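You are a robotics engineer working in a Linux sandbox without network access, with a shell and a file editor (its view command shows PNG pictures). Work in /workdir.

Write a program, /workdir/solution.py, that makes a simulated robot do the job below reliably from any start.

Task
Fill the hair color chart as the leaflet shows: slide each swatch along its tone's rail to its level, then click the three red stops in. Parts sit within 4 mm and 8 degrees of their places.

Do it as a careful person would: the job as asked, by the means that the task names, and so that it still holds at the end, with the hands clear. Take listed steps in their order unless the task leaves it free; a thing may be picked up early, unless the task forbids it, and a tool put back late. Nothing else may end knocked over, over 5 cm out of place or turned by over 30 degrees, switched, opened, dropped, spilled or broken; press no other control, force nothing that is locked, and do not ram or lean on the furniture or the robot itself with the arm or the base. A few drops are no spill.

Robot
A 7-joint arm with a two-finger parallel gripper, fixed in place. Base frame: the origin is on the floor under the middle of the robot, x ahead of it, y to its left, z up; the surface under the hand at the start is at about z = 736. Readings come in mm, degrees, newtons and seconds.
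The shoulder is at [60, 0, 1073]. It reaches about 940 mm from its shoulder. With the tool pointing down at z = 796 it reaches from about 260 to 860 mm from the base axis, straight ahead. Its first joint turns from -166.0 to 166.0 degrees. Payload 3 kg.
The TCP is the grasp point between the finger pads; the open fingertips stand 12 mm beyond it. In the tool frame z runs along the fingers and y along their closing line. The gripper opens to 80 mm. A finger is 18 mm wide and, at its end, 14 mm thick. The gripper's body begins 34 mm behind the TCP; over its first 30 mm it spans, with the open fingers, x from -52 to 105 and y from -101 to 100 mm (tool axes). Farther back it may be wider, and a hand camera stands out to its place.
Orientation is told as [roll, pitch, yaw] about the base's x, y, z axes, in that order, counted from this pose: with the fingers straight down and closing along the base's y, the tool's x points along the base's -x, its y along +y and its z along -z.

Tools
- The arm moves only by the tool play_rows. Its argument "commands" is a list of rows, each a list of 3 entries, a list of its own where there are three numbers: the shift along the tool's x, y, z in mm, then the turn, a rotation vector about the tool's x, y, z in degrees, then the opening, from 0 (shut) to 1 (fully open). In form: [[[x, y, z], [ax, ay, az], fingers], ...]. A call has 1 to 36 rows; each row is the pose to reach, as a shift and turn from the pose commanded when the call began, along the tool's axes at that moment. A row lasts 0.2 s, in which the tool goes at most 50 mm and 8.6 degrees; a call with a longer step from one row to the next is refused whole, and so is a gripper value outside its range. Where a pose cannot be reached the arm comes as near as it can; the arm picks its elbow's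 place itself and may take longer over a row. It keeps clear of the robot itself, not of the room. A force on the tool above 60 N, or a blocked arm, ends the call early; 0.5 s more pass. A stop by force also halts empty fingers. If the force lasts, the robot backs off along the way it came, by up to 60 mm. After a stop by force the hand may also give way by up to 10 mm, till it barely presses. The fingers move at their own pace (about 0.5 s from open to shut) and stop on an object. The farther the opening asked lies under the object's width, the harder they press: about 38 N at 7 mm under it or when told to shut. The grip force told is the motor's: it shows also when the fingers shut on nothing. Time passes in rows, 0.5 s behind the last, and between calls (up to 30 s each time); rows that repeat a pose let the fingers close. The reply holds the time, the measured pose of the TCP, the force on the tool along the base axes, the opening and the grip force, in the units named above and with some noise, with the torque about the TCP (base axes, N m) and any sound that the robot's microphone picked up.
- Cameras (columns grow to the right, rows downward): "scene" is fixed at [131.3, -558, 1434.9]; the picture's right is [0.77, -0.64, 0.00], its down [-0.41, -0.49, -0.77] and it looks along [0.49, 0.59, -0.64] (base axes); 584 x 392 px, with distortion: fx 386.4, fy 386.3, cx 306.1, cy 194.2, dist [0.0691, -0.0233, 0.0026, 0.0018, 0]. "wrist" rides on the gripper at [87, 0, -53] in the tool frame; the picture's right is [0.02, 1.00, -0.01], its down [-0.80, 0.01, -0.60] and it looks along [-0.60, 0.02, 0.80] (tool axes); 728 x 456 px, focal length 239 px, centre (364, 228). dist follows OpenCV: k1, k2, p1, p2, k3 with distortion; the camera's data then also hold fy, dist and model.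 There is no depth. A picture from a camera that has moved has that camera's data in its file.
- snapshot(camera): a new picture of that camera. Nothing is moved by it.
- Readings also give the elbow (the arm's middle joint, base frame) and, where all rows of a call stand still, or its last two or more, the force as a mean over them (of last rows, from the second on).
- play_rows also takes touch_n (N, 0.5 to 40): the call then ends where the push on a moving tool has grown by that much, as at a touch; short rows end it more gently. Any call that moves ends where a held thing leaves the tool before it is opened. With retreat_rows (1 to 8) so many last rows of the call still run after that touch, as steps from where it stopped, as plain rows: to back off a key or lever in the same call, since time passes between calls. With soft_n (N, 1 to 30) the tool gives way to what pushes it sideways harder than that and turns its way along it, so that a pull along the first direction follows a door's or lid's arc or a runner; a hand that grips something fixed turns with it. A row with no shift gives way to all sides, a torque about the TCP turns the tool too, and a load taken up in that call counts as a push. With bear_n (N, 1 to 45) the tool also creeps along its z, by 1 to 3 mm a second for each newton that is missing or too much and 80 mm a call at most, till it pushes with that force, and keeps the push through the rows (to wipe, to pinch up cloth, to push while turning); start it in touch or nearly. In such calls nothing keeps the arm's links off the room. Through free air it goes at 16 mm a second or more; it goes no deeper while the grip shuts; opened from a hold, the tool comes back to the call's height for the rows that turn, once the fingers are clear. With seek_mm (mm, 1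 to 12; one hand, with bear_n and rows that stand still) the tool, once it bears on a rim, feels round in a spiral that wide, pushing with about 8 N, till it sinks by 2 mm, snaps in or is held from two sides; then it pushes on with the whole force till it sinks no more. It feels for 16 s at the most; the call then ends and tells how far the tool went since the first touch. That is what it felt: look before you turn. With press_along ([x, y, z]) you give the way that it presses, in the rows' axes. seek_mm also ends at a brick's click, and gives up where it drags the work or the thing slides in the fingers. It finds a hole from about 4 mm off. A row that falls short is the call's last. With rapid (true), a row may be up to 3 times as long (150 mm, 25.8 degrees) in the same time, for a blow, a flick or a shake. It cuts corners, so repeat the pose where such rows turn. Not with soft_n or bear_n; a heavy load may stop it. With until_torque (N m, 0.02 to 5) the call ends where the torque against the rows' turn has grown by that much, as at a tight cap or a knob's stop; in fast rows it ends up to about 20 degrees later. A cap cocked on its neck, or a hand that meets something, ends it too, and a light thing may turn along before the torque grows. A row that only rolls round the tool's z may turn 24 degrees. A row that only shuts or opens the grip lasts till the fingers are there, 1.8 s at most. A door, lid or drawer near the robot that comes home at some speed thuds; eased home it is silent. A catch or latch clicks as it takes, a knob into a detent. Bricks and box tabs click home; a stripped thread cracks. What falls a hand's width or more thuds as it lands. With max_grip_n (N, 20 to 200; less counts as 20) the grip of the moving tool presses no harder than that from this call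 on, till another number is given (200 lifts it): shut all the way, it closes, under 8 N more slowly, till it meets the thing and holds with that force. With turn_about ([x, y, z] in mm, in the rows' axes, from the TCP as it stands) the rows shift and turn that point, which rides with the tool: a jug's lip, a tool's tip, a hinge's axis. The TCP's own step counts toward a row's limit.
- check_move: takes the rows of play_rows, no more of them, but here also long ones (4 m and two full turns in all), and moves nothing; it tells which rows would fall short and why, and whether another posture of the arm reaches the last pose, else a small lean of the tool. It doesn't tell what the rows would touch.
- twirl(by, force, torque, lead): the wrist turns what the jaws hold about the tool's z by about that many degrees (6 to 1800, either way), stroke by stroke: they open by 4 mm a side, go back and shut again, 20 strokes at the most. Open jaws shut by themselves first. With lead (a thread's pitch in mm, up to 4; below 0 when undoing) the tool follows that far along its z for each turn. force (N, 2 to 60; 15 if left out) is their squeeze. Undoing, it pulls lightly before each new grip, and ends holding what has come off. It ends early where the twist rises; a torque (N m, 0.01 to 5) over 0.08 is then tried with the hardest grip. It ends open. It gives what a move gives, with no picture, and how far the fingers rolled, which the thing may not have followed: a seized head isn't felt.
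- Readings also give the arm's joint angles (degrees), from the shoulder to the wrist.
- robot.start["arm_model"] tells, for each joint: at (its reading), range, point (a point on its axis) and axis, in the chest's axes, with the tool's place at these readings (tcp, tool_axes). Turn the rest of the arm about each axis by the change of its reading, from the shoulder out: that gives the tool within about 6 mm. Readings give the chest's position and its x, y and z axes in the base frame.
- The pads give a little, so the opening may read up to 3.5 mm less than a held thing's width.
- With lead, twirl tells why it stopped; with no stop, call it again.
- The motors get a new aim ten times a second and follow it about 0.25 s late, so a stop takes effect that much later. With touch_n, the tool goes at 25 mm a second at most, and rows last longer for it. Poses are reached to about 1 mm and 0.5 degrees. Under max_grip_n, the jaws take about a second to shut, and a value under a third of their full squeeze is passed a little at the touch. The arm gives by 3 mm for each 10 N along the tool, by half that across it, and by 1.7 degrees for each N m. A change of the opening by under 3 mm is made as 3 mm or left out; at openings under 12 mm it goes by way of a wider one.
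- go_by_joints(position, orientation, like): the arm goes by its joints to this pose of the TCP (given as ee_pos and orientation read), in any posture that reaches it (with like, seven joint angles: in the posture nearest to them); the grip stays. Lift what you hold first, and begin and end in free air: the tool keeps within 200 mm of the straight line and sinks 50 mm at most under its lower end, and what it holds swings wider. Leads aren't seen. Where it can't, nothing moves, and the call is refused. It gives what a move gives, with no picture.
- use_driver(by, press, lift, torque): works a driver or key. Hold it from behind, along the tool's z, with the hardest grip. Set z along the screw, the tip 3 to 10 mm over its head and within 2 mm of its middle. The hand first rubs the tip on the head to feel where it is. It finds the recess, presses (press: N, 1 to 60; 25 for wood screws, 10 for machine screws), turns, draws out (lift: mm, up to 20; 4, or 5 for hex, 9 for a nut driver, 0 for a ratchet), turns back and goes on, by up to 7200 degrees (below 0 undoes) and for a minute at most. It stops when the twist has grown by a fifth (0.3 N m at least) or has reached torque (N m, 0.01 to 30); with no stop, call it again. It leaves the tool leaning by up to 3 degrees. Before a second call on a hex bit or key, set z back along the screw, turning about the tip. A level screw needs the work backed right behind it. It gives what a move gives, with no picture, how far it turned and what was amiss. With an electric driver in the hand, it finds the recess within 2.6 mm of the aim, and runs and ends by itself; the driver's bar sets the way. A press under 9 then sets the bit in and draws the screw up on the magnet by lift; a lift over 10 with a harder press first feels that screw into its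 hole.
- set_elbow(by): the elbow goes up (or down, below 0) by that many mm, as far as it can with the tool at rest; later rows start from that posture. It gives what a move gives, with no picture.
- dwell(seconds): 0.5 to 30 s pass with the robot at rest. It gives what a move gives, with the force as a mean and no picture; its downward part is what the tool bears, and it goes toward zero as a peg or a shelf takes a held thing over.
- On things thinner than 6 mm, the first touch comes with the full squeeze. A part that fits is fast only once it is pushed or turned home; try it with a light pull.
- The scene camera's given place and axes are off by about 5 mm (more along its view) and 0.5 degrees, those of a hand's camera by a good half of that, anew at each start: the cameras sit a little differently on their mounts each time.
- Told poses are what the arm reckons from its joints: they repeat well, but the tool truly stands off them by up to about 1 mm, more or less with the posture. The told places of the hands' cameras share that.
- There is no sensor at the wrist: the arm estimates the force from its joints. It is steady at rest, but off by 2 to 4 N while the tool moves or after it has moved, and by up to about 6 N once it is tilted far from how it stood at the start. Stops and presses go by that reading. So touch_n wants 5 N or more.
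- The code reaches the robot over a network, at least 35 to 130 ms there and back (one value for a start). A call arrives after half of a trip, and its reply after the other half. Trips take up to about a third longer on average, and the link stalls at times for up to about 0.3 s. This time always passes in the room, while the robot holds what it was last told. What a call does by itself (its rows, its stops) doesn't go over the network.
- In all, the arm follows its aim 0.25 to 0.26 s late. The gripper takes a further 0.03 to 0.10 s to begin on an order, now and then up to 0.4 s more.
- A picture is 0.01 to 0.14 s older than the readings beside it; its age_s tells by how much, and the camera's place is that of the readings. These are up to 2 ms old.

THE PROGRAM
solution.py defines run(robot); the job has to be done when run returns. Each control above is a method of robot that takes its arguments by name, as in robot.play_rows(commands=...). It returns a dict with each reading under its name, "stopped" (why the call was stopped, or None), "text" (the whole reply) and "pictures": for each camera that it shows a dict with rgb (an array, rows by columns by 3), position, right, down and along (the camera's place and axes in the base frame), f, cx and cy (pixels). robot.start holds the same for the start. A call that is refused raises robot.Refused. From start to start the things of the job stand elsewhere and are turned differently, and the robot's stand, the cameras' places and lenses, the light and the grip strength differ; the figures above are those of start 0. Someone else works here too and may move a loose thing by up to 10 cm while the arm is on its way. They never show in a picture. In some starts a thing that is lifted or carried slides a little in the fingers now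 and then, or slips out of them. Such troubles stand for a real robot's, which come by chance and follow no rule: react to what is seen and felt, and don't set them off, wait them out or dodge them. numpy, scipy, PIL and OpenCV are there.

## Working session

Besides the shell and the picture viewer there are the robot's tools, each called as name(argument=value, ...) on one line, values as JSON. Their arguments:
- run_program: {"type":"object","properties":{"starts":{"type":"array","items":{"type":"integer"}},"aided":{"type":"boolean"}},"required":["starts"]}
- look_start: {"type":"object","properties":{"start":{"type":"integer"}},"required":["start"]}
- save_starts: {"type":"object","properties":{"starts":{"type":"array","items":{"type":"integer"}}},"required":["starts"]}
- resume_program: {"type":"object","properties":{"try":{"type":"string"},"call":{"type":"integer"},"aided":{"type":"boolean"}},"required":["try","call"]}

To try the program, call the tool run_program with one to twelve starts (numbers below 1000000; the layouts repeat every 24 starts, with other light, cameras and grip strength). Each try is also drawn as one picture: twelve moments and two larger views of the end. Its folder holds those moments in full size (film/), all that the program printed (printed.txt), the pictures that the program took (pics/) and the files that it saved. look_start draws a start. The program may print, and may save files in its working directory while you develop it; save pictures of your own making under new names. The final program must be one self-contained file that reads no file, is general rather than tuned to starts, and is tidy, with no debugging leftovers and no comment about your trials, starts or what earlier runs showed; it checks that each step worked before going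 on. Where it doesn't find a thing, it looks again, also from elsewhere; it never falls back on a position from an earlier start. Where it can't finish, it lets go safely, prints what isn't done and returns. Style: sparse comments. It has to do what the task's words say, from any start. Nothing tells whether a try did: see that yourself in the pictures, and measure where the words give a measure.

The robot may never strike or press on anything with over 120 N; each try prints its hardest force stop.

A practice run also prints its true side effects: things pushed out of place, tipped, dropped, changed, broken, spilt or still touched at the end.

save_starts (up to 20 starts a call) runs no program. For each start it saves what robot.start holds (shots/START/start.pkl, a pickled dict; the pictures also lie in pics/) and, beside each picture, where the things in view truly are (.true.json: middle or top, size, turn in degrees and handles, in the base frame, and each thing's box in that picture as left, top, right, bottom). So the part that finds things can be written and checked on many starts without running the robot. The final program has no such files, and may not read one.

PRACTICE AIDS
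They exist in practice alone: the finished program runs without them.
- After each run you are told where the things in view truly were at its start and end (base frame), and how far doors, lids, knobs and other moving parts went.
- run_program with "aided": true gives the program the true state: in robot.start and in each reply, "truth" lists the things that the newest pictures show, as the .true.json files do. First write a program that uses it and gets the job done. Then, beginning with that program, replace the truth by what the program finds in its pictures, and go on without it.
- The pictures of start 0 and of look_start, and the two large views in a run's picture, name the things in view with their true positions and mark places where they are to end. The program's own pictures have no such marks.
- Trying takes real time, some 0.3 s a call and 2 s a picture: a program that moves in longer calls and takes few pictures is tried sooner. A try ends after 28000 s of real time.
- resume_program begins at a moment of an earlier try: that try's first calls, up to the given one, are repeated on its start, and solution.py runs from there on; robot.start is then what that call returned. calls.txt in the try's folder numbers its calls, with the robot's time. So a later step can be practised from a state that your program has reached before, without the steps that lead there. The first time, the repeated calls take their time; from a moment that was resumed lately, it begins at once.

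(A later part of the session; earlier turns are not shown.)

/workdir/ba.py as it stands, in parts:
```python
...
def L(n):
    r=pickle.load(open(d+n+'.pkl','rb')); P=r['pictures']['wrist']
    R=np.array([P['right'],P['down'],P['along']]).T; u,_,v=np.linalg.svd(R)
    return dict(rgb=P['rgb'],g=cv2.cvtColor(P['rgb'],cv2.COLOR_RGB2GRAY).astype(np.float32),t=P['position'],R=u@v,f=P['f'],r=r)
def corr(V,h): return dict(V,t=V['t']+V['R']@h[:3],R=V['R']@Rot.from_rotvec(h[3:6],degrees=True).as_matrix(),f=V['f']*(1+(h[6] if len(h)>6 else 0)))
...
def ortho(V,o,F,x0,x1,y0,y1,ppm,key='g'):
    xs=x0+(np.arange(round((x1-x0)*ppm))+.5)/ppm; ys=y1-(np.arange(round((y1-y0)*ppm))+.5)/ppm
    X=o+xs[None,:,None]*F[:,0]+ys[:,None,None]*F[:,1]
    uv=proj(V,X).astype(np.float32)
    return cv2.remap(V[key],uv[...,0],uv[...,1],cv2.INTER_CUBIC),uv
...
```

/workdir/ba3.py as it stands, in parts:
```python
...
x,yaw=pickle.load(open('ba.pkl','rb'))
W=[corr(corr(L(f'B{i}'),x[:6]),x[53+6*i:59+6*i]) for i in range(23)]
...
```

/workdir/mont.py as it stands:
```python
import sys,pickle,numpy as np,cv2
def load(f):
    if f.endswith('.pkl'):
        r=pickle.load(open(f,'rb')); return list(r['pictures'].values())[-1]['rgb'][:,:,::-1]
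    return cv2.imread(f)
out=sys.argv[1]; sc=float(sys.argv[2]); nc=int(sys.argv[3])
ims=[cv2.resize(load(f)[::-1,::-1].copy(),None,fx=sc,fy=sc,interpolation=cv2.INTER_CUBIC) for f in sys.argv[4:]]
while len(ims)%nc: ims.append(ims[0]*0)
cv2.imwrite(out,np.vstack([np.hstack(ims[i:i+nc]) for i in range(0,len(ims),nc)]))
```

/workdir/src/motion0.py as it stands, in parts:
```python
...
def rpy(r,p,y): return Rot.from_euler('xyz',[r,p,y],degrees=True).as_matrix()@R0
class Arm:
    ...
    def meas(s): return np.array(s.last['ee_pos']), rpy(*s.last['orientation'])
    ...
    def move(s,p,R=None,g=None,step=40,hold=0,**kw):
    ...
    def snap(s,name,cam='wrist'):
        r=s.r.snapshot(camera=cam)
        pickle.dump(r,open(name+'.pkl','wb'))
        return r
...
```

View /workdir/v/a.png

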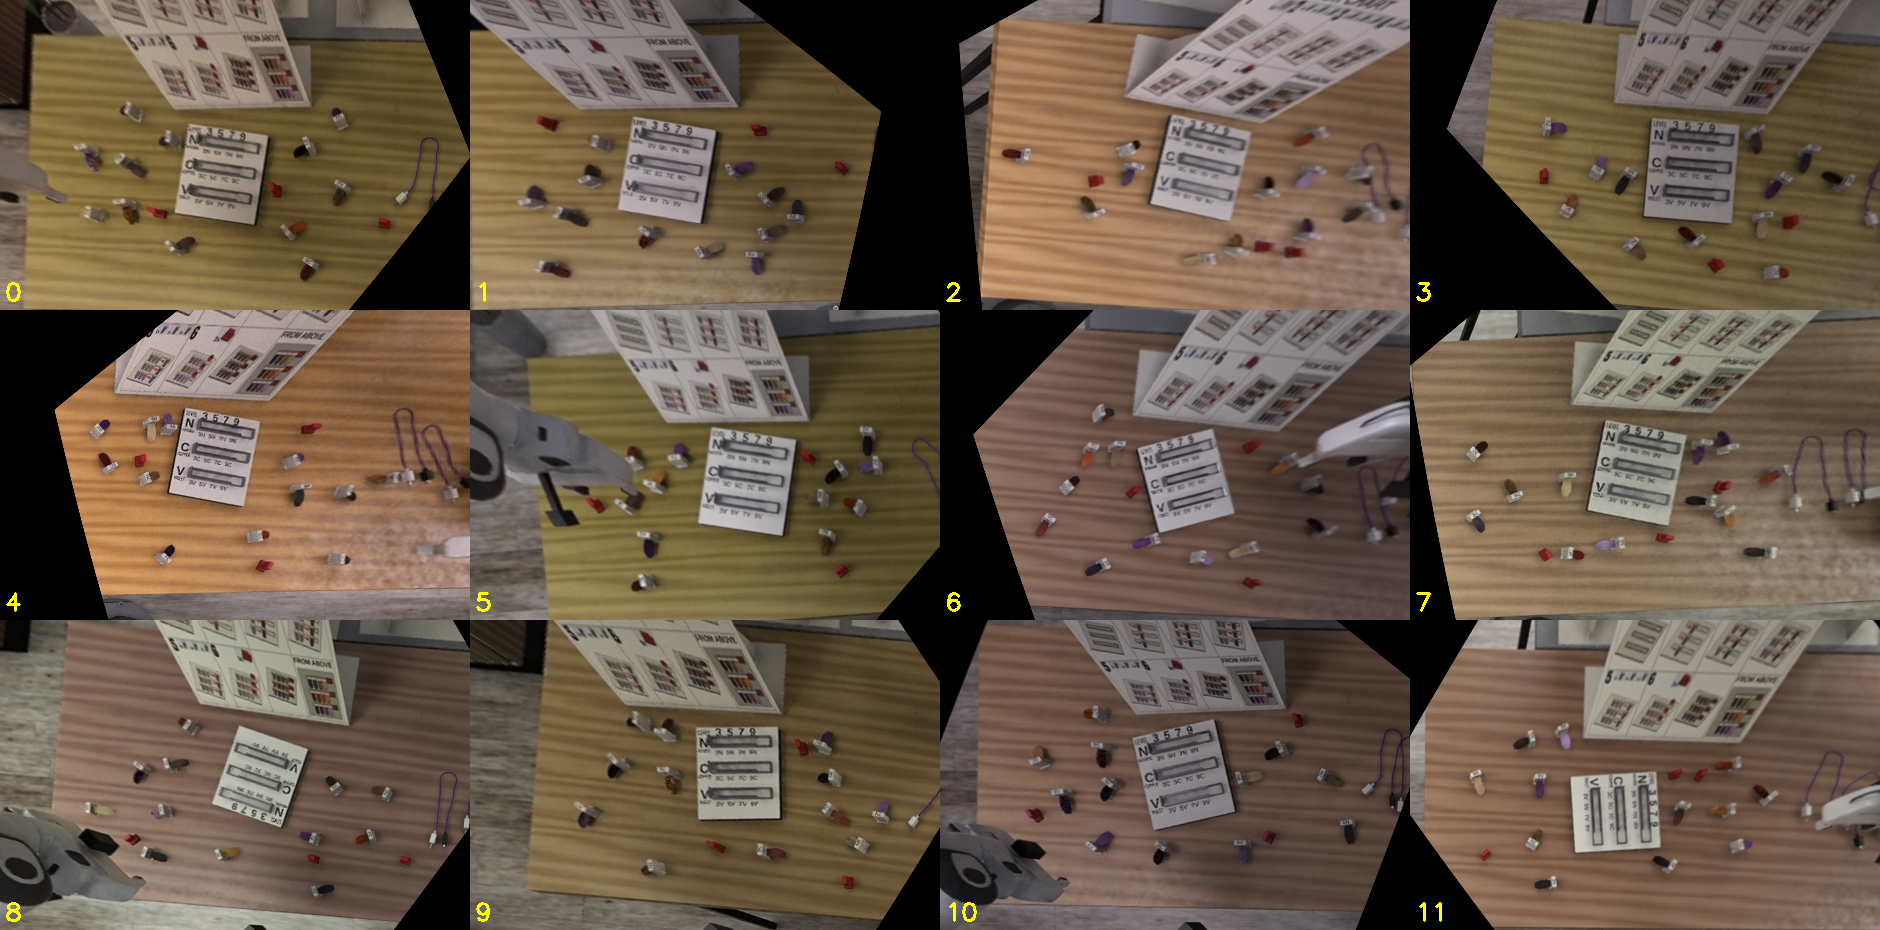

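View /workdir/v/b.png

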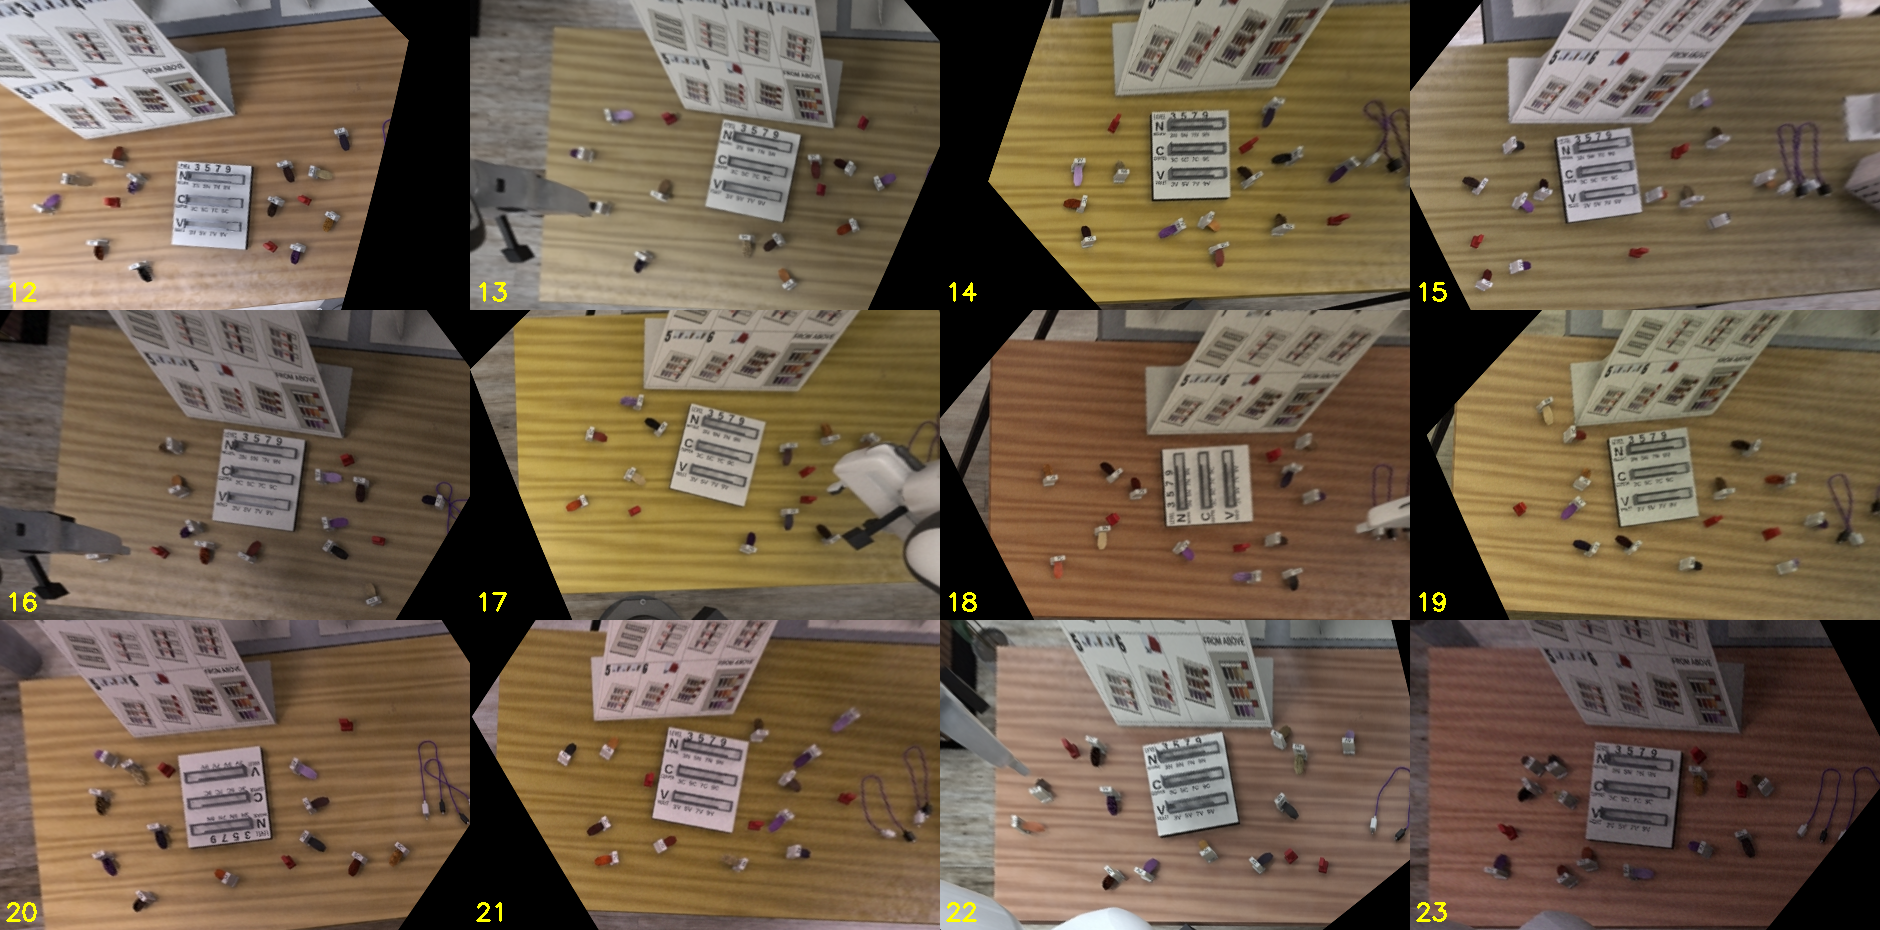

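```bash
cd /workdir; cat src/motion0.py - > solution.py <<'EOF'
def fr(y): return Rot.from_euler('z',y,degrees=True).as_matrix()
def run(robot):
    a=Arm(robot)
    F=fr(-98.65); B=np.array([647,99,748.])+F@[-.5,-.1,0]
    def fine(p,R,n=3):
        a.move(p,R)
        for i in range(n):
            q,Q=a.meas()
            a.move(a.p+(p-q),R@Q.T@a.R)
    def rel(d,**k):
        a.move(a.p+d,**k)
        ex={k:v for k,v in a.last.items() if k not in robot.start and 'joints' not in k}
        if ex: print('   ',ex)
    S=np.array([447-23.5*np.sin(np.radians(36)),210+23.5*np.cos(np.radians(36)),762])+fr(36)@[.2,-.8,0]
    Z=np.array([0,0,1.])
    a.move(S+Z*60,rpy(0,0,36.3),g=.35)
    fine(S+Z*20,rpy(0,0,36.3)); a.snap('g0')
    rel(-Z*19,step=7); a.snap('g1')
    rel(0*Z,g=0,hold=4); a.snap('g2')
    rel(Z*70); a.snap('g3')
    P=B+F@[77.6,12,27]
    a.move(P+Z*60,rpy(0,0,-30))
    fine(P+Z*14,rpy(0,0,-98.65)); a.snap('g4')
    for i in range(8): rel(-Z*2)
    a.snap('g5')
    rel(Z*2.3)
    for i in range(4): rel(-F[:,0]*3)
    rel(-F[:,0]*110,step=10); a.snap('g6')
    for i in range(7): rel(-F[:,0]*1.7)
    a.snap('g7')
    rel(F[:,0]*4)
    rel(0*Z,g=.3,hold=3); rel(Z*50); a.snap('g8')
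    S=np.array([536,281,762.])+fr(82)@[.7,-.3,0]
    a.move(S+Z*60,rpy(0,0,0),g=.35)
    a.move(S+Z*60,rpy(0,0,82),g=.35)
    fine(S+Z*20,rpy(0,0,82)); a.snap('h0')
    rel(-Z*22,step=7); a.snap('h1')
    rel(0*Z,g=0,hold=4); a.snap('h2')
    rel(Z*70); a.snap('h3')
    P=B+F@[77.4,12,24]
    a.move(P+Z*50,rpy(0,0,81.35))
    fine(P+Z*14,rpy(0,0,81.35)); a.snap('h4')
    rel(-Z*20,step=2,touch_n=6); print(a.last['text'])
    rel(0*Z,hold=2); a.snap('h5')
    for i in range(8): rel(-Z*2)
    a.snap('h6')
    rel(Z*8)
    rel(0*Z,g=.3,hold=3); rel(Z*50); a.snap('h7')
EOF
```

```text
(no output)
```

run_program(starts=[0], aided=true)

```text
start 0: the program ran to its end; ended at 71 s after 81 calls; force stops 0; side effects: none; picture: runs/007_start0/film.png
truly, at the start (base frame, mm): color chart board middle [647.0, 99.0, 748.0], turned -99.0 degrees; hair swatch middle [718.0, -132.0, 749.0], turned -159.0 degrees; hair swatch middle [447.0, 210.0, 749.0], turned 36.0 degrees; hair swatch middle [830.0, 370.0, 749.0], turned 163.0 degrees; hair swatch middle [666.0, 353.0, 749.0], turned -40.0 degrees; hair swatch middle [372.0, -146.0, 749.0], turned -124.0 degrees; hair swatch middle [816.0, -233.0, 749.0], turned 115.0 degrees; hair swatch middle [589.0, -238.0, 749.0], turned -116.0 degrees; hair swatch middle [491.0, -112.0, 749.0], turned 36.0 degrees; hair swatch middle [744.0, 257.0, 749.0], turned 177.0 degrees; hair swatch middle [532.0, 479.0, 749.0], turned 171.0 degrees; hair swatch middle [538.0, 368.0, 749.0], turned -84.0 degrees; hair swatch middle [692.0, 477.0, 749.0], turned -80.0 degrees; rail stop middle [507.0, -366.0, 749.0], turned 83.0 degrees; rail stop middle [536.0, 281.0, 749.0], turned 82.0 degrees; rail stop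 middle [602.0, -55.0, 749.0], turned 0.0 degrees
truly, at the end (base frame, mm): color chart board middle [647.0, 99.0, 748.0], turned -99.0 degrees; hair swatch middle [718.0, -132.0, 749.0], turned -159.0 degrees; hair swatch middle [645.0, 151.0, 761.0], turned -99.0 degrees; hair swatch middle [830.0, 370.0, 749.0], turned 163.0 degrees; hair swatch middle [666.0, 353.0, 749.0], turned -40.0 degrees; hair swatch middle [372.0, -146.0, 749.0], turned -124.0 degrees; hair swatch middle [816.0, -233.0, 749.0], turned 115.0 degrees; hair swatch middle [589.0, -238.0, 749.0], turned -116.0 degrees; hair swatch middle [491.0, -112.0, 749.0], turned 36.0 degrees; hair swatch middle [744.0, 257.0, 749.0], turned 177.0 degrees; hair swatch middle [532.0, 479.0, 749.0], turned 171.0 degrees; hair swatch middle [538.0, 368.0, 749.0], turned -84.0 degrees; hair swatch middle [692.0, 477.0, 749.0], turned -80.0 degrees; rail stop middle [507.0, -366.0, 749.0], turned 83.0 degrees; rail stop middle [647.0, 20.0, 761.0], turned 81.0 degrees; rail stop middle [602.0, -55.0, 749.0], turned 0.0 degrees
ngles: [-1.9, 35.3, 3.6, 117.4, -4.9, 27.5, -75.9]
elbow: [310.0, -3.1, 1283.0]
joints allow a turn about the tool's z of: [230.0, -170.0]
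chest position: [-0.2, 0.1, 1073.0]
chest axes: [[1.0, 0.0, 0.0], [0.0, 1.0, 0.0], [0.0, 0.0, 1.0]]
stopped in row 8: the force on the tool changed by as much as was asked; the commanded pose now lies on the row's line, as far along as the tool got
move [647.3  20.5 773.5] -> [647.3, 20.6, 773.5] [-0.1, 0.3, 81.2] [0.2, -4.1, 0.4] [0.07, 0.12, -0.11] 11.3 38.2 None [-1.8, 35.3, 3.5, 117.4, -5.0, 27.4, -75.7] []
    {'mean force': [0.15, -3.71, 0.46]}
move [647.3  20.5 771.5] -> [647.2, 20.6, 773.4] [-0.2, 0.2, 81.3] [0.1, -3.3, 4.2] [0.09, 0.15, -0.11] 11.3 38.0 None [-1.8, 35.3, 3.5, 117.4, -5.0, 27.3, -75.7] []
move [647.3  20.5 769.5] -> [647.6, 20.6, 773.3] [-0.2, 0.2, 81.3] [-1.7, -3.5, 8.5] [0.08, 0.19, -0.11] 11.3 37.7 None [-1.8, 35.4, 3.5, 117.3, -5.0, 27.3, -75.7] []
move [647.3  20.5 767.5] -> [647.7, 20.5, 773.2] [-0.2, 0.2, 81.3] [-3.3, -3.5, 12.6] [0.1, 0.2, -0.09] 11.3 37.3 None [-1.8, 35.4, 3.6, 117.3, -5.0, 27.3, -75.8] []
move [647.3  20.5 765.5] -> [647.2, 20.0, 772.4] [-0.1, 0.4, 81.3] [-5.1, -4.2, 15.9] [-0.01, 0.33, -0.05] 11.3 38.1 None [-1.7, 35.5, 3.5, 117.2, -5.1, 27.4, -75.6] []
    {'heard': 'snap'}
move [647.3  20.5 763.5] -> [647.2, 20.0, 772.4] [-0.1, 0.3, 81.3] [-7.6, -4.8, 20.7] [-0.01, 0.38, -0.04] 11.3 37.9 None [-1.7, 35.6, 3.5, 117.1, -5.1, 27.5, -75.6] []
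move [647.3  20.5 761.5] -> [647.3, 20.0, 772.4] [-0.1, 0.3, 81.3] [-9.6, -4.9, 25.1] [0.0, 0.41, -0.04] 11.3 38.4 None [-1.8, 35.6, 3.5, 117.1, -5.1, 27.5, -75.6] []
move [647.3  20.5 759.5] -> [647.3, 20.0, 772.4] [-0.1, 0.3, 81.3] [-11.5, -4.8, 29.6] [-0.02, 0.45, -0.03] 11.3 37.4 None [-1.8, 35.6, 3.5, 117.1, -5.2, 27.5, -75.6] []
move [647.3  20.5 757.5] -> [647.3, 20.0, 772.4] [-0.1, 0.3, 81.3] [-13.5, -5.0, 33.8] [-0.01, 0.48, -0.03] 11.3 38.0 None [-1.8, 35.7, 3.5, 117.0, -5.2, 27.5, -75.6] []
move [647.3  20.5 765.5] -> [647.3, 20.0, 772.4] [-0.1, 0.3, 81.3] [-6.0, -4.6, 16.1] [-0.01, 0.3, -0.04] 11.3 37.8 None [-1.8, 35.6, 3.5, 117.2, -5.2, 27.4, -75.6] []
move [647.3  20.5 765.5] -> [647.2, 20.0, 772.4] [-0.1, 0.3, 81.3] [-0.2, -0.7, 0.0] [0.05, 0.13, -0.07] 24.4 0.1 None [-1.9, 35.5, 3.6, 117.3, -5.2, 27.4, -75.6] []
    {'mean force': [-0.1, -0.72, 0.02]}
move [647.3  20.5 815.5] -> [646.5, 21.0, 815.6] [-0.3, -0.1, 81.3] [0.3, 1.0, -1.9] [-0.18, 0.14, 0.03] 24.4 0.1 None [-2.8, 29.7, 4.7, 119.1, -4.4, 31.0, -76.2] []
```

```bash
cd /workdir; d=runs/007_start0; sed -e 's/None.*//' -e 's/move //' $d/printed.txt | grep -v mean | tr -d ',' | head -58; python3 mont.py v/a.png 0.85 3 $d/{g1,g2,g4,g8,h2,h4,h5,h6,h7}.pkl
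```

```text
[433.8 228.5 822. ] -> [433.4 228.8 821.6] [-0.1 -0.2 36.6] [0.8 -0.2 -0.7] [-0.06 0.17 0.0] 28.1 0.0 
[433.8 228.5 782. ] -> [433.7 228.9 781.4] [-0.1 0.0 36.4] [-0.4 -1.4 -0.8] [0.07 0.13 0.17] 28.1 0.1 
[433.9 228.1 782.6] -> [434.3 228.3 782.8] [-0.1 0.0 36.4] [-0.3 -1.1 -1.9] [0.04 0.15 0.16] 28.1 0.0 
[433.5 228.2 781.8] -> [433.4 229.0 781.4] [-0.1 0.0 36.4] [-0.3 -0.3 -1.4] [0.0 0.14 0.17] 28.1 0.0 
[433.9 227.7 782.4] -> [434.0 227.6 782.1] [0.4 0.2 35.9] [-0.9 0.1 -0.8] [0.01 0.09 0.12] 28.1 0.0 
[433.9 227.7 763.4] -> [433.7 227.6 763.2] [0.4 0.2 35.9] [-0.5 -0.1 -0.6] [0.01 0.07 0.08] 28.1 0.1 
[433.9 227.7 763.4] -> [433.7 227.6 763.2] [0.4 0.2 35.9] [-0.6 0.0 -0.8] [0.0 0.07 0.09] 9.0 38.0 
[433.9 227.7 833.4] -> [433.7 228.2 833.7] [0.4 0.2 35.9] [0.3 2.2 -1.0] [-0.19 0.15 0.09] 9.0 37.7 
[647.2  21.  835. ] -> [647.2 21.4 834.7] [-0.1 0.2 -29.8] [-0.5 -0.7 -0.9] [-0.01 -0.03 -0.1] 9.0 37.5 
[647.2  21.  789. ] -> [647.0 21.4 788.9] [0.2 0.0 -98.3] [-0.1 -1.6 -0.3] [0.09 0.11 -0.06] 9.0 38.2 
[647.3  20.6 789.1] -> [646.9 21.1 788.9] [-0.2 0.3 -99.1] [0.8 0.0 -0.5] [-0.05 0.16 -0.06] 9.0 38.2 
[647.6  20.5 789.2] -> [647.0 20.6 789.0] [0.0 -0.4 -98.6] [-0.2 0.0 1.0] [-0.09 0.03 -0.01] 9.0 37.8 
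[647.8  20.8 789.2] -> [647.5 21.5 789.0] [0.3 0.0 -98.6] [-0.1 -1.3 1.0] [0.02 0.0 -0.01] 9.0 37.9 
[647.8  20.8 787.2] -> [647.8 21.3 786.9] [0.2 0.0 -98.6] [0.2 -0.4 1.0] [-0.08 0.02 0.01] 9.0 37.9 
[647.8  20.8 785.2] -> [647.6 21.1 785.0] [0.2 0.0 -98.6] [-1.0 0.0 0.2] [-0.1 -0.13 0.04] 9.0 38.0 
[647.8  20.8 783.2] -> [647.5 21.3 783.0] [0.2 0.0 -98.6] [-0.3 0.7 -0.6] [-0.18 -0.02 0.02] 9.0 37.9 
[647.8  20.8 781.2] -> [647.3 21.2 780.4] [0.2 0.0 -98.6] [0.3 1.0 -0.9] [-0.21 0.08 0.01] 9.0 38.4 
[647.8  20.8 779.2] -> [647.8 21.3 779.1] [0.2 0.0 -98.6] [0.1 0.4 -0.4] [-0.11 0.03 0.01] 9.0 37.8 
[647.8  20.8 777.2] -> [647.8 21.4 776.9] [0.2 0.0 -98.6] [-0.1 0.0 -0.2] [-0.09 0.04 0.0] 9.0 37.8 
[647.8  20.8 775.2] -> [647.9 21.3 775.2] [0.3 0.0 -98.6] [-1.2 1.0 2.2] [-0.17 -0.01 -0.01] 8.7 37.8 
[647.8  20.8 773.2] -> [648.2 21.3 775.2] [0.3 0.1 -98.6] [-1.5 0.6 4.4] [-0.12 -0.02 -0.01] 8.7 37.9 
[647.8  20.8 775.5] -> [647.5 21.2 775.2] [0.2 0.0 -98.6] [-0.1 0.9 -0.3] [-0.1 0.02 -0.03] 8.7 38.4 
[648.2  23.8 775.5] -> [648.5 24.1 775.2] [0.2 0.0 -98.7] [0.6 -1.0 -2.6] [0.0 0.09 -0.06] 8.7 37.7 
[648.7  26.8 775.5] -> [648.8 27.1 775.3] [0.0 0.1 -98.6] [0.1 1.3 -1.0] [-0.25 0.03 -0.07] 8.7 38.2 
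[649.1  29.7 775.5] -> [649.1 30.0 775.4] [-0.1 0.2 -98.6] [0.0 0.9 -0.3] [-0.28 0.01 -0.02] 8.7 38.4 
[649.6  32.7 775.5] -> [649.4 32.9 775.3] [-0.1 0.2 -98.6] [-0.6 0.1 0.2] [-0.16 -0.05 -0.04] 8.7 38.0 
[666.1 141.5 775.5] -> [666.4 141.3 775.5] [-0.1 0.2 -98.6] [0.3 0.7 -2.3] [-0.14 0.17 -0.02] 8.7 38.4 
[666.4 143.1 775.5] -> [666.1 143.6 775.8] [-0.1 0.2 -98.6] [0.7 0.2 -1.3] [-0.11 0.22 -0.01] 8.7 37.5 
[666.6 144.8 775.5] -> [665.9 145.0 775.5] [-0.1 0.2 -98.6] [-0.1 -0.1 -0.7] [-0.1 0.12 -0.02] 8.7 37.4 
[666.9 146.5 775.5] -> [666.3 146.6 775.7] [-0.1 0.2 -98.6] [0.1 -0.8 -0.5] [0.01 0.15 -0.03] 8.7 38.0 
[667.1 148.2 775.5] -> [666.8 148.6 775.4] [-0.1 0.2 -98.6] [0.1 -0.8 0.9] [-0.05 0.15 -0.04] 8.7 38.2 
[667.4 149.9 775.5] -> [666.9 150.1 775.5] [-0.1 0.2 -98.6] [0.3 -0.7 -0.2] [-0.09 0.18 -0.06] 8.7 38.2 
[667.7 151.5 775.5] -> [667.3 150.0 775.5] [-0.2 0.1 -98.7] [-1.0 -4.6 0.9] [-0.13 0.19 -0.04] 8.7 37.8 
[667.9 153.2 775.5] -> [667.3 150.1 775.6] [-0.2 0.0 -98.7] [-2.1 -7.1 1.4] [-0.16 0.2 -0.02] 8.7 37.8 
[667.3 149.3 775.5] -> [667.2 150.0 775.5] [-0.1 0.2 -98.6] [-0.1 -0.9 -0.3] [-0.06 0.19 -0.07] 8.7 37.8 
[667.3 149.3 775.5] -> [667.2 150.0 775.5] [-0.1 0.2 -98.6] [0.6 -0.4 -0.1] [-0.03 0.26 -0.1] 23.7 0.0 
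[667.3 149.3 825.5] -> [666.6 149.6 825.4] [-0.2 0.2 -98.6] [-0.2 0.0 -1.5] [-0.08 0.06 -0.09] 23.7 0.1 
[536.4 281.7 822. ] -> [535.5 281.9 821.5] [-0.1 -0.2 0.1] [0.6 -0.9 -0.1] [0.07 0.21 0.08] 27.8 0.0 
[536.4 281.7 822. ] -> [536.5 282.0 822.1] [-0.1 -0.2 82.0] [0.6 0.6 -2.3] [-0.13 0.09 -0.01] 27.8 0.1 
[536.4 281.7 782. ] -> [536.5 282.1 782.8] [-0.1 -0.1 82.0] [0.9 -0.1 -1.2] [-0.14 0.14 -0.04] 27.8 0.0 
[536.3 281.2 781.2] -> [535.9 281.5 781.3] [0.0 -0.1 82.0] [0.4 -0.9 -0.6] [-0.09 0.1 -0.07] 27.8 0.0 
[536.8 281.4 781.9] -> [535.9 281.5 781.4] [0.0 -0.1 82.0] [0.4 -0.8 -0.7] [-0.09 0.1 -0.06] 27.8 0.1 
[537.3 281.5 782.5] -> [537.1 281.0 782.7] [0.2 0.4 82.0] [0.1 -0.1 -0.5] [-0.16 0.1 -0.06] 27.8 0.0 
[537.3 281.5 760.5] -> [537.2 281.2 760.5] [0.2 0.4 82.0] [-0.2 1.0 -1.4] [-0.21 -0.01 0.0] 27.8 0.1 
[537.3 281.5 760.5] -> [537.1 281.2 760.2] [0.2 0.4 82.0] [-0.1 0.7 -0.8] [-0.18 0.0 0.01] 11.3 38.7 
[537.3 281.5 830.5] -> [536.7 281.1 829.9] [0.3 0.4 82.0] [-0.8 0.1 -0.4] [0.06 0.07 0.01] 11.3 38.2 
[647.2  21.2 822. ] -> [647.1 21.2 821.8] [-0.3 0.1 81.3] [-0.2 -0.1 -0.8] [-0.1 0.07 0.07] 11.3 37.7 
[647.2  21.2 786. ] -> [647.2 21.1 786.4] [-0.1 0.1 81.3] [0.8 0.5 -1.1] [-0.12 0.21 -0.05] 11.3 37.5 
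[647.2  21.3 785.6] -> [647.3 21.5 785.9] [-0.1 0.1 81.3] [1.4 0.2 -1.7] [-0.08 0.26 -0.08] 11.3 37.9 
[647.1  21.  785.7] -> [647.4 21.2 785.9] [0.4 -0.1 81.3] [0.8 0.7 -1.7] [-0.12 0.17 -0.07] 11.3 37.6 
[646.9  20.9 785.8] -> [647.3 21.7 785.9] [-0.1 0.1 81.3] [-0.2 0.4 -1.2] [-0.11 0.07 -0.07] 11.3 38.3 
[646.9  20.9 765.8] -> [647.3 20.5 773.5] [0.0 0.2 81.3] [0.0 -1.8 0.4] [0.11 0.13 -0.11] 11.3 37.8 stopped in row 8: the force on the tool changed by as much as was asked; the commanded pose now lies on the row's line as far along as the tool got [-1.9 35.3 3.6 117.4 -4.9 27.5 -75.9] []
    {'stopped in row 8': "the force on the tool changed by as much as was asked; the commanded pose now lies on the row's line as far along as the tool got"}
time: 59.9
ee_pos: [647.3 20.5 773.5]
orientation: [0.0 0.2 81.3]
ft_force: [0.0 -1.8 0.4]
torque: [0.11 0.13 -0.11]
```

View /workdir/v/a.png

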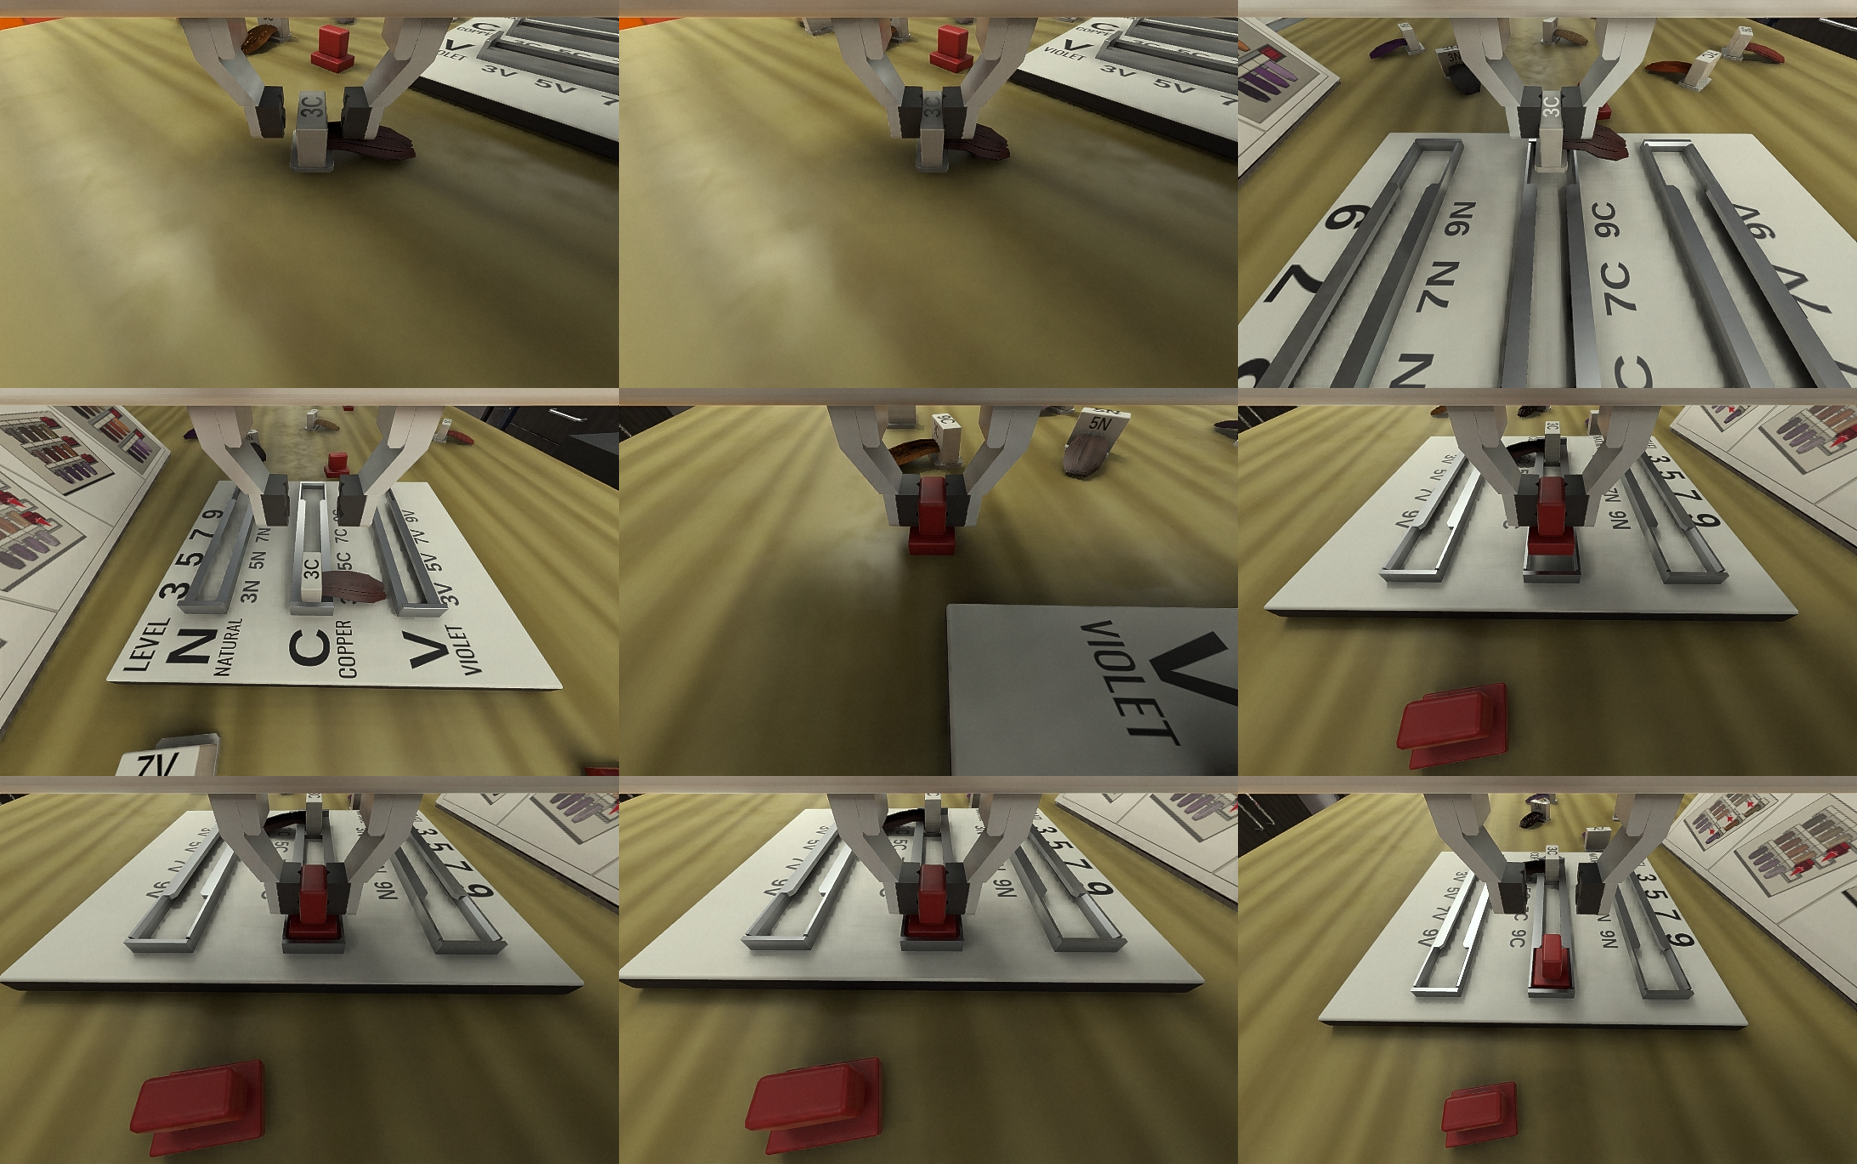

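```bash
cd /workdir
cat > gl.py <<'EOF'
from ba3 import *
o=o+F@[-.5,-.1,0]
ppm=10
acc=[];ws=[]
for i in [0,1,2,3,4,5,6,7]+list(range(9,21)):
    g,uv=ortho(W[i],o,F,-115,70,-105,130,ppm)
    ok=(uv[...,0]>2)&(uv[...,0]<725)&(uv[...,1]>2)&(uv[...,1]<285)
    res=np.abs(np.gradient(uv[...,0],axis=0)*np.gradient(uv[...,1],axis=1)-np.gradient(uv[...,0],axis=1)*np.gradient(uv[...,1],axis=0))
    bg=cv2.GaussianBlur(cv2.morphologyEx(cv2.GaussianBlur(g,(0,0),5),cv2.MORPH_CLOSE,np.ones((101,101))),(0,0),10)
    acc.append((g/np.maximum(bg,1)).astype(np.float32)); ws.append((ok*np.minimum(res,.12)**2).astype(np.float32))
A=sum(a*w for a,w in zip(acc,ws))/(sum(ws)+1e-12)
np.save('orthoboard.npy',A)
cv2.imwrite('v/a.png',cv2.resize((A*230).clip(0,255).astype(np.uint8),None,fx=.4,fy=.4,interpolation=cv2.INTER_AREA))
n,lab,st,ce=cv2.connectedComponentsWithStats((A<.62).astype(np.uint8))
for k in range(1,n):
    x0,y0,w,h,a=st[k]
    if h>110 and a>2500: print('x %.1f %.1f y %.1f %.1f h %.1f'%(x0/10-115,(x0+w)/10-115,130-(y0+h)/10,130-y0/10,h/10),A[lab==k].min().round(2))
EOF
python3 gl.py
```

```text
x -115.0 70.0 y -9.6 130.0 h 139.6 0.26
x -27.9 -12.7 y 104.5 126.1 h 21.6 0.1
x 4.4 19.1 y 104.5 126.1 h 21.6 0.11
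x -60.2 -45.1 y 104.4 126.0 h 21.6 0.1
x 36.3 51.0 y 104.5 126.0 h 21.5 0.14
x -109.6 -104.1 y 108.3 121.9 h 13.6 0.12
x -102.9 -97.5 y 108.3 121.9 h 13.6 0.08
x -96.8 -89.2 y 108.3 122.0 h 13.7 0.09
x -87.6 -82.2 y 108.3 122.0 h 13.7 0.07
x -80.9 -75.4 y 108.3 122.0 h 13.7 0.09
x -104.9 -83.1 y 73.5 98.8 h 25.3 0.19
x -68.5 61.4 y 76.6 92.8 h 16.2 0.25
x -62.3 -54.3 y 52.2 63.9 h 11.7 0.23
x -52.4 -42.7 y 52.4 63.9 h 11.5 0.24
x -30.2 -22.1 y 52.2 63.9 h 11.7 0.23
x 11.6 21.3 y 52.4 63.9 h 11.5 0.26
x 33.7 41.7 y 52.3 64.0 h 11.7 0.25
x 43.5 53.3 y 52.4 63.9 h 11.5 0.25
x -20.5 -10.6 y 52.4 63.8 h 11.4 0.23
x 1.8 9.6 y 52.4 63.8 h 11.4 0.24
x -105.3 -82.1 y 0.2 25.7 h 25.5 0.18
x -68.4 60.7 y 4.2 20.2 h 16.0 0.28
x -62.2 -54.1 y -20.9 -9.1 h 11.8 0.24
x -20.7 -10.1 y -20.8 -9.0 h 11.8 0.24
x 11.3 21.9 y -20.8 -9.0 h 11.8 0.27
x 33.8 41.8 y -20.7 -9.0 h 11.7 0.27
x 43.2 53.9 y -20.8 -9.0 h 11.8 0.23
x -52.7 -42.1 y -20.9 -9.2 h 11.7 0.25
x -30.1 -22.0 y -20.8 -9.3 h 11.5 0.25
x 2.0 9.7 y -20.6 -9.2 h 11.4 0.28
x -115.0 -114.2 y -89.1 -9.8 h 79.3 0.39
x -105.7 -81.9 y -72.7 -47.4 h 25.3 0.16
x -67.1 59.2 y -68.4 -52.5 h 15.9 0.27
x -29.9 -21.6 y -94.0 -81.9 h 12.1 0.31
x -20.7 -9.6 y -93.9 -81.9 h 12.0 0.32
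x 33.9 42.3 y -94.1 -81.8 h 12.3 0.28
x 43.2 54.3 y -93.9 -81.9 h 12.0 0.29
x -62.0 -53.7 y -94.2 -82.0 h 12.2 0.35
x -52.7 -41.6 y -94.1 -82.1 h 12.0 0.32
x 2.1 10.2 y -93.9 -82.0 h 11.9 0.31
x 11.3 22.4 y -93.9 -82.0 h 11.9 0.31
```

View /workdir/v/a.png

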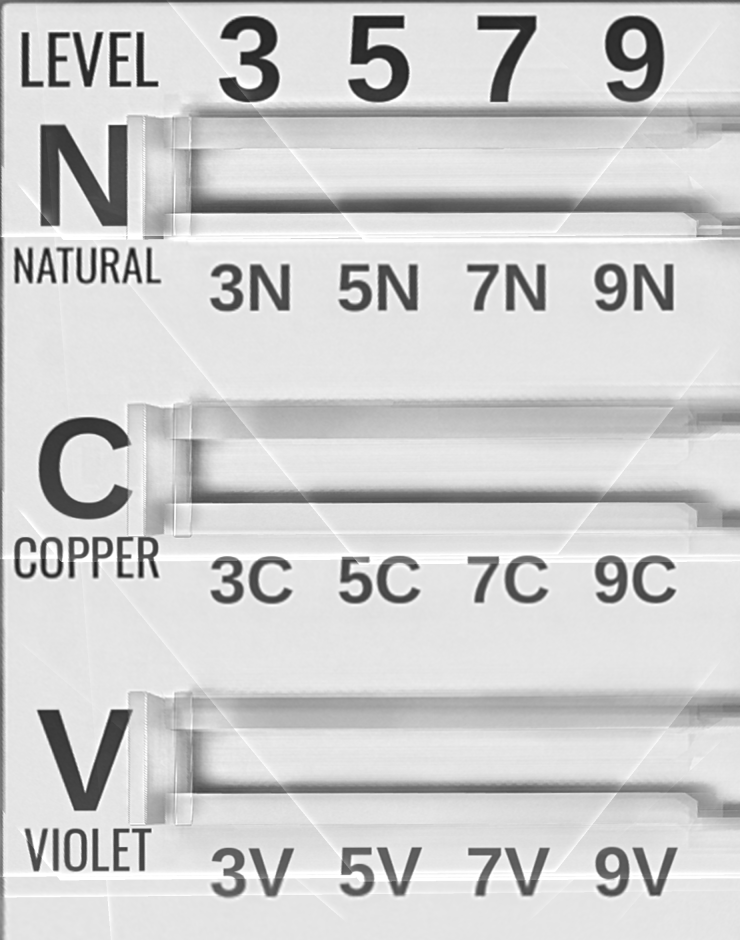

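```bash
cd /workdir; cat > gl2.py <<'EOF'
from ba3 import *
o=o+F@[-.5,-.1,0]
ppm=10
out={}
for ch,(cx,cy),vs,(a,b) in [('3',(-52.6,115.3),(15,16,19,20),(11,12)),('5',(-20.3,115.3),(15,16,20),(11,12)),('7',(11.7,115.3),(16,17,20),(11,12)),('9',(43.6,115.3),(16,17,20),(11,12)),('N',(-94,86),(15,),(14,15)),('C',(-94,13),(12,),(15,15)),('V',(-94,-60),(9,),(15,15))]:
    G=[]
    for i in vs:
        g,uv=ortho(W[i],o,F,cx-a,cx+a,cy-b,cy+b,ppm)
        if uv[...,1].max()>290 and ch.isdigit() or uv.min()<0 or uv.max()>727: continue
        lo,hi=np.percentile(g,[12,75]); G.append((g-lo)/(hi-lo))
    g=cv2.GaussianBlur(np.mean(G,0),(0,0),1)
    cs,hi=cv2.findContours((g<.5).astype(np.uint8),cv2.RETR_CCOMP,cv2.CHAIN_APPROX_NONE)
    cs=sorted([c for c in cs if cv2.contourArea(c)>2500],key=cv2.contourArea,reverse=True)[:2 if ch=='9' else 1]
    x0,y0,w,h=cv2.boundingRect(cs[0])
    print(ch,len(G),'centre %.2f %.2f size %.1f %.1f'%(cx-a+(x0+w/2)/10,cy+b-(y0+h/2)/10,w/10,h/10))
    P=[cv2.approxPolyDP(c,1.9,True)[:,0] for c in cs]
    P=[np.round((p+.5-[x0+w/2,y0+h/2])*[1,-1]/h*100).astype(int) for p in P]
    out[ch]=P
    print(repr(' | '.join(' '.join(f'{x},{y}' for x,y in p) for p in P)))
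im=np.full((330,2100),255,np.uint8)
for k,P in enumerate(out.values()): cv2.fillPoly(im,[p*[3,-3]+[150+300*k,165] for p in P],0)
cv2.imwrite('v/a.png',cv2.resize(im,None,fx=.4,fy=.4,interpolation=cv2.INTER_AREA))
import ba
ba.d='runs/004_start0/'
A=corr(L('leaf1'),x[:6]);B=corr(L('leaf2'),x[:6])
def ray(V,u,v):
    uv=np.array([728-u/1.3,456-v/1.3]); d=V['R']@np.r_[(uv-[364,228])/V['f'],1]; return d/np.linalg.norm(d)
for (a,b) in [((400,542),(1095-946,537)),((929,541),(1621-946,536)),((412,179),(1136-946,178)),((873,183),(1598-946,180))]:
    d1,d2=ray(A,*a),ray(B,*b); t=np.linalg.lstsq(np.c_[d1,-d2],B['t']-A['t'],rcond=None)[0]; print(A['t']+d1*t[0],B['t']+d2*t[1])
EOF
python3 gl2.py
```

```text
3 2 centre -52.65 115.10 size 15.1 21.6
'-8,50 -15,48 -23,43 -29,36 -33,25 -15,23 -12,30 -9,33 -4,35 5,35 11,31 13,24 12,16 6,10 -1,9 -9,9 -10,-5 -9,-6 3,-6 11,-10 15,-15 15,-26 13,-29 7,-33 -3,-34 -8,-33 -12,-29 -16,-21 -34,-22 -35,-24 -30,-37 -20,-45 -8,-49 9,-49 16,-47 25,-42 31,-36 33,-30 35,-20 31,-9 25,-3 13,2 22,6 28,12 32,21 31,30 27,40 23,44 16,48 9,50'
5 2 centre -20.30 115.20 size 15.2 21.8
'-27,50 -29,47 -32,-5 -31,-6 -14,-5 -6,1 4,1 9,-1 13,-5 15,-12 15,-23 12,-29 4,-34 -8,-33 -13,-29 -17,-22 -34,-24 -35,-26 -33,-31 -29,-38 -24,-43 -13,-48 -4,-50 6,-49 17,-46 26,-40 33,-28 35,-11 32,-1 25,9 13,15 -2,16 -12,11 -14,12 -12,34 -11,36 28,36 29,49'
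7 3 centre 11.75 115.25 size 14.7 21.7
'-33,49 -34,35 -32,34 14,34 15,33 -4,4 -13,-16 -17,-29 -19,-48 -12,-50 1,-49 2,-31 6,-18 16,6 33,34 34,49 32,50'
9 3 centre 43.70 115.20 size 14.6 21.6
'-7,50 -22,45 -29,36 -33,27 -33,8 -28,-3 -22,-9 -15,-13 -7,-14 2,-13 15,-5 16,-8 13,-22 7,-31 -1,-34 -9,-33 -15,-25 -31,-27 -32,-29 -27,-39 -18,-47 -6,-50 4,-49 18,-43 23,-38 28,-29 33,-12 34,2 33,16 28,34 19,44 9,49 | -3,35 4,34 7,33 11,28 13,22 13,9 8,3 3,0 -4,0 -8,2 -12,5 -15,14 -15,22 -13,28 -8,34'
N 1 centre -94.00 86.15 size 21.8 25.3
'-42,50 -43,46 -42,-49 -25,-50 -24,-49 -24,12 -25,22 -25,26 19,-50 42,-50 43,49 24,49 24,-10 25,-24 25,-26 23,-25 -18,49'
C 1 centre -93.60 12.95 size 23.4 25.5
'-13,48 -21,45 -30,40 -36,34 -41,25 -43,19 -46,4 -45,-8 -43,-20 -38,-30 -34,-36 -29,-40 -19,-46 -3,-50 9,-50 21,-47 28,-44 36,-38 42,-31 46,-24 46,-22 29,-16 23,-26 14,-33 7,-34 -1,-34 -12,-31 -18,-26 -23,-16 -26,-4 -26,6 -24,15 -20,23 -15,29 -5,34 9,34 16,31 22,27 28,18 45,23 44,27 36,38 29,44 21,47 6,50'
V 1 centre -93.75 -60.00 size 23.9 25.4
'46,50 26,49 0,-32 -2,-28 -6,-13 -26,49 -27,49 -47,49 -10,-50 11,-49 47,48'
[841.75 245.52 741.  ] [842.   245.52 741.13]
[ 850.01 -151.48  740.21] [ 850.5  -151.48  740.49]
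[979.69 245.89 987.63] [979.7  245.89 987.92]
[ 990.56 -148.61  986.08] [ 990.65 -148.64  988.58]
```

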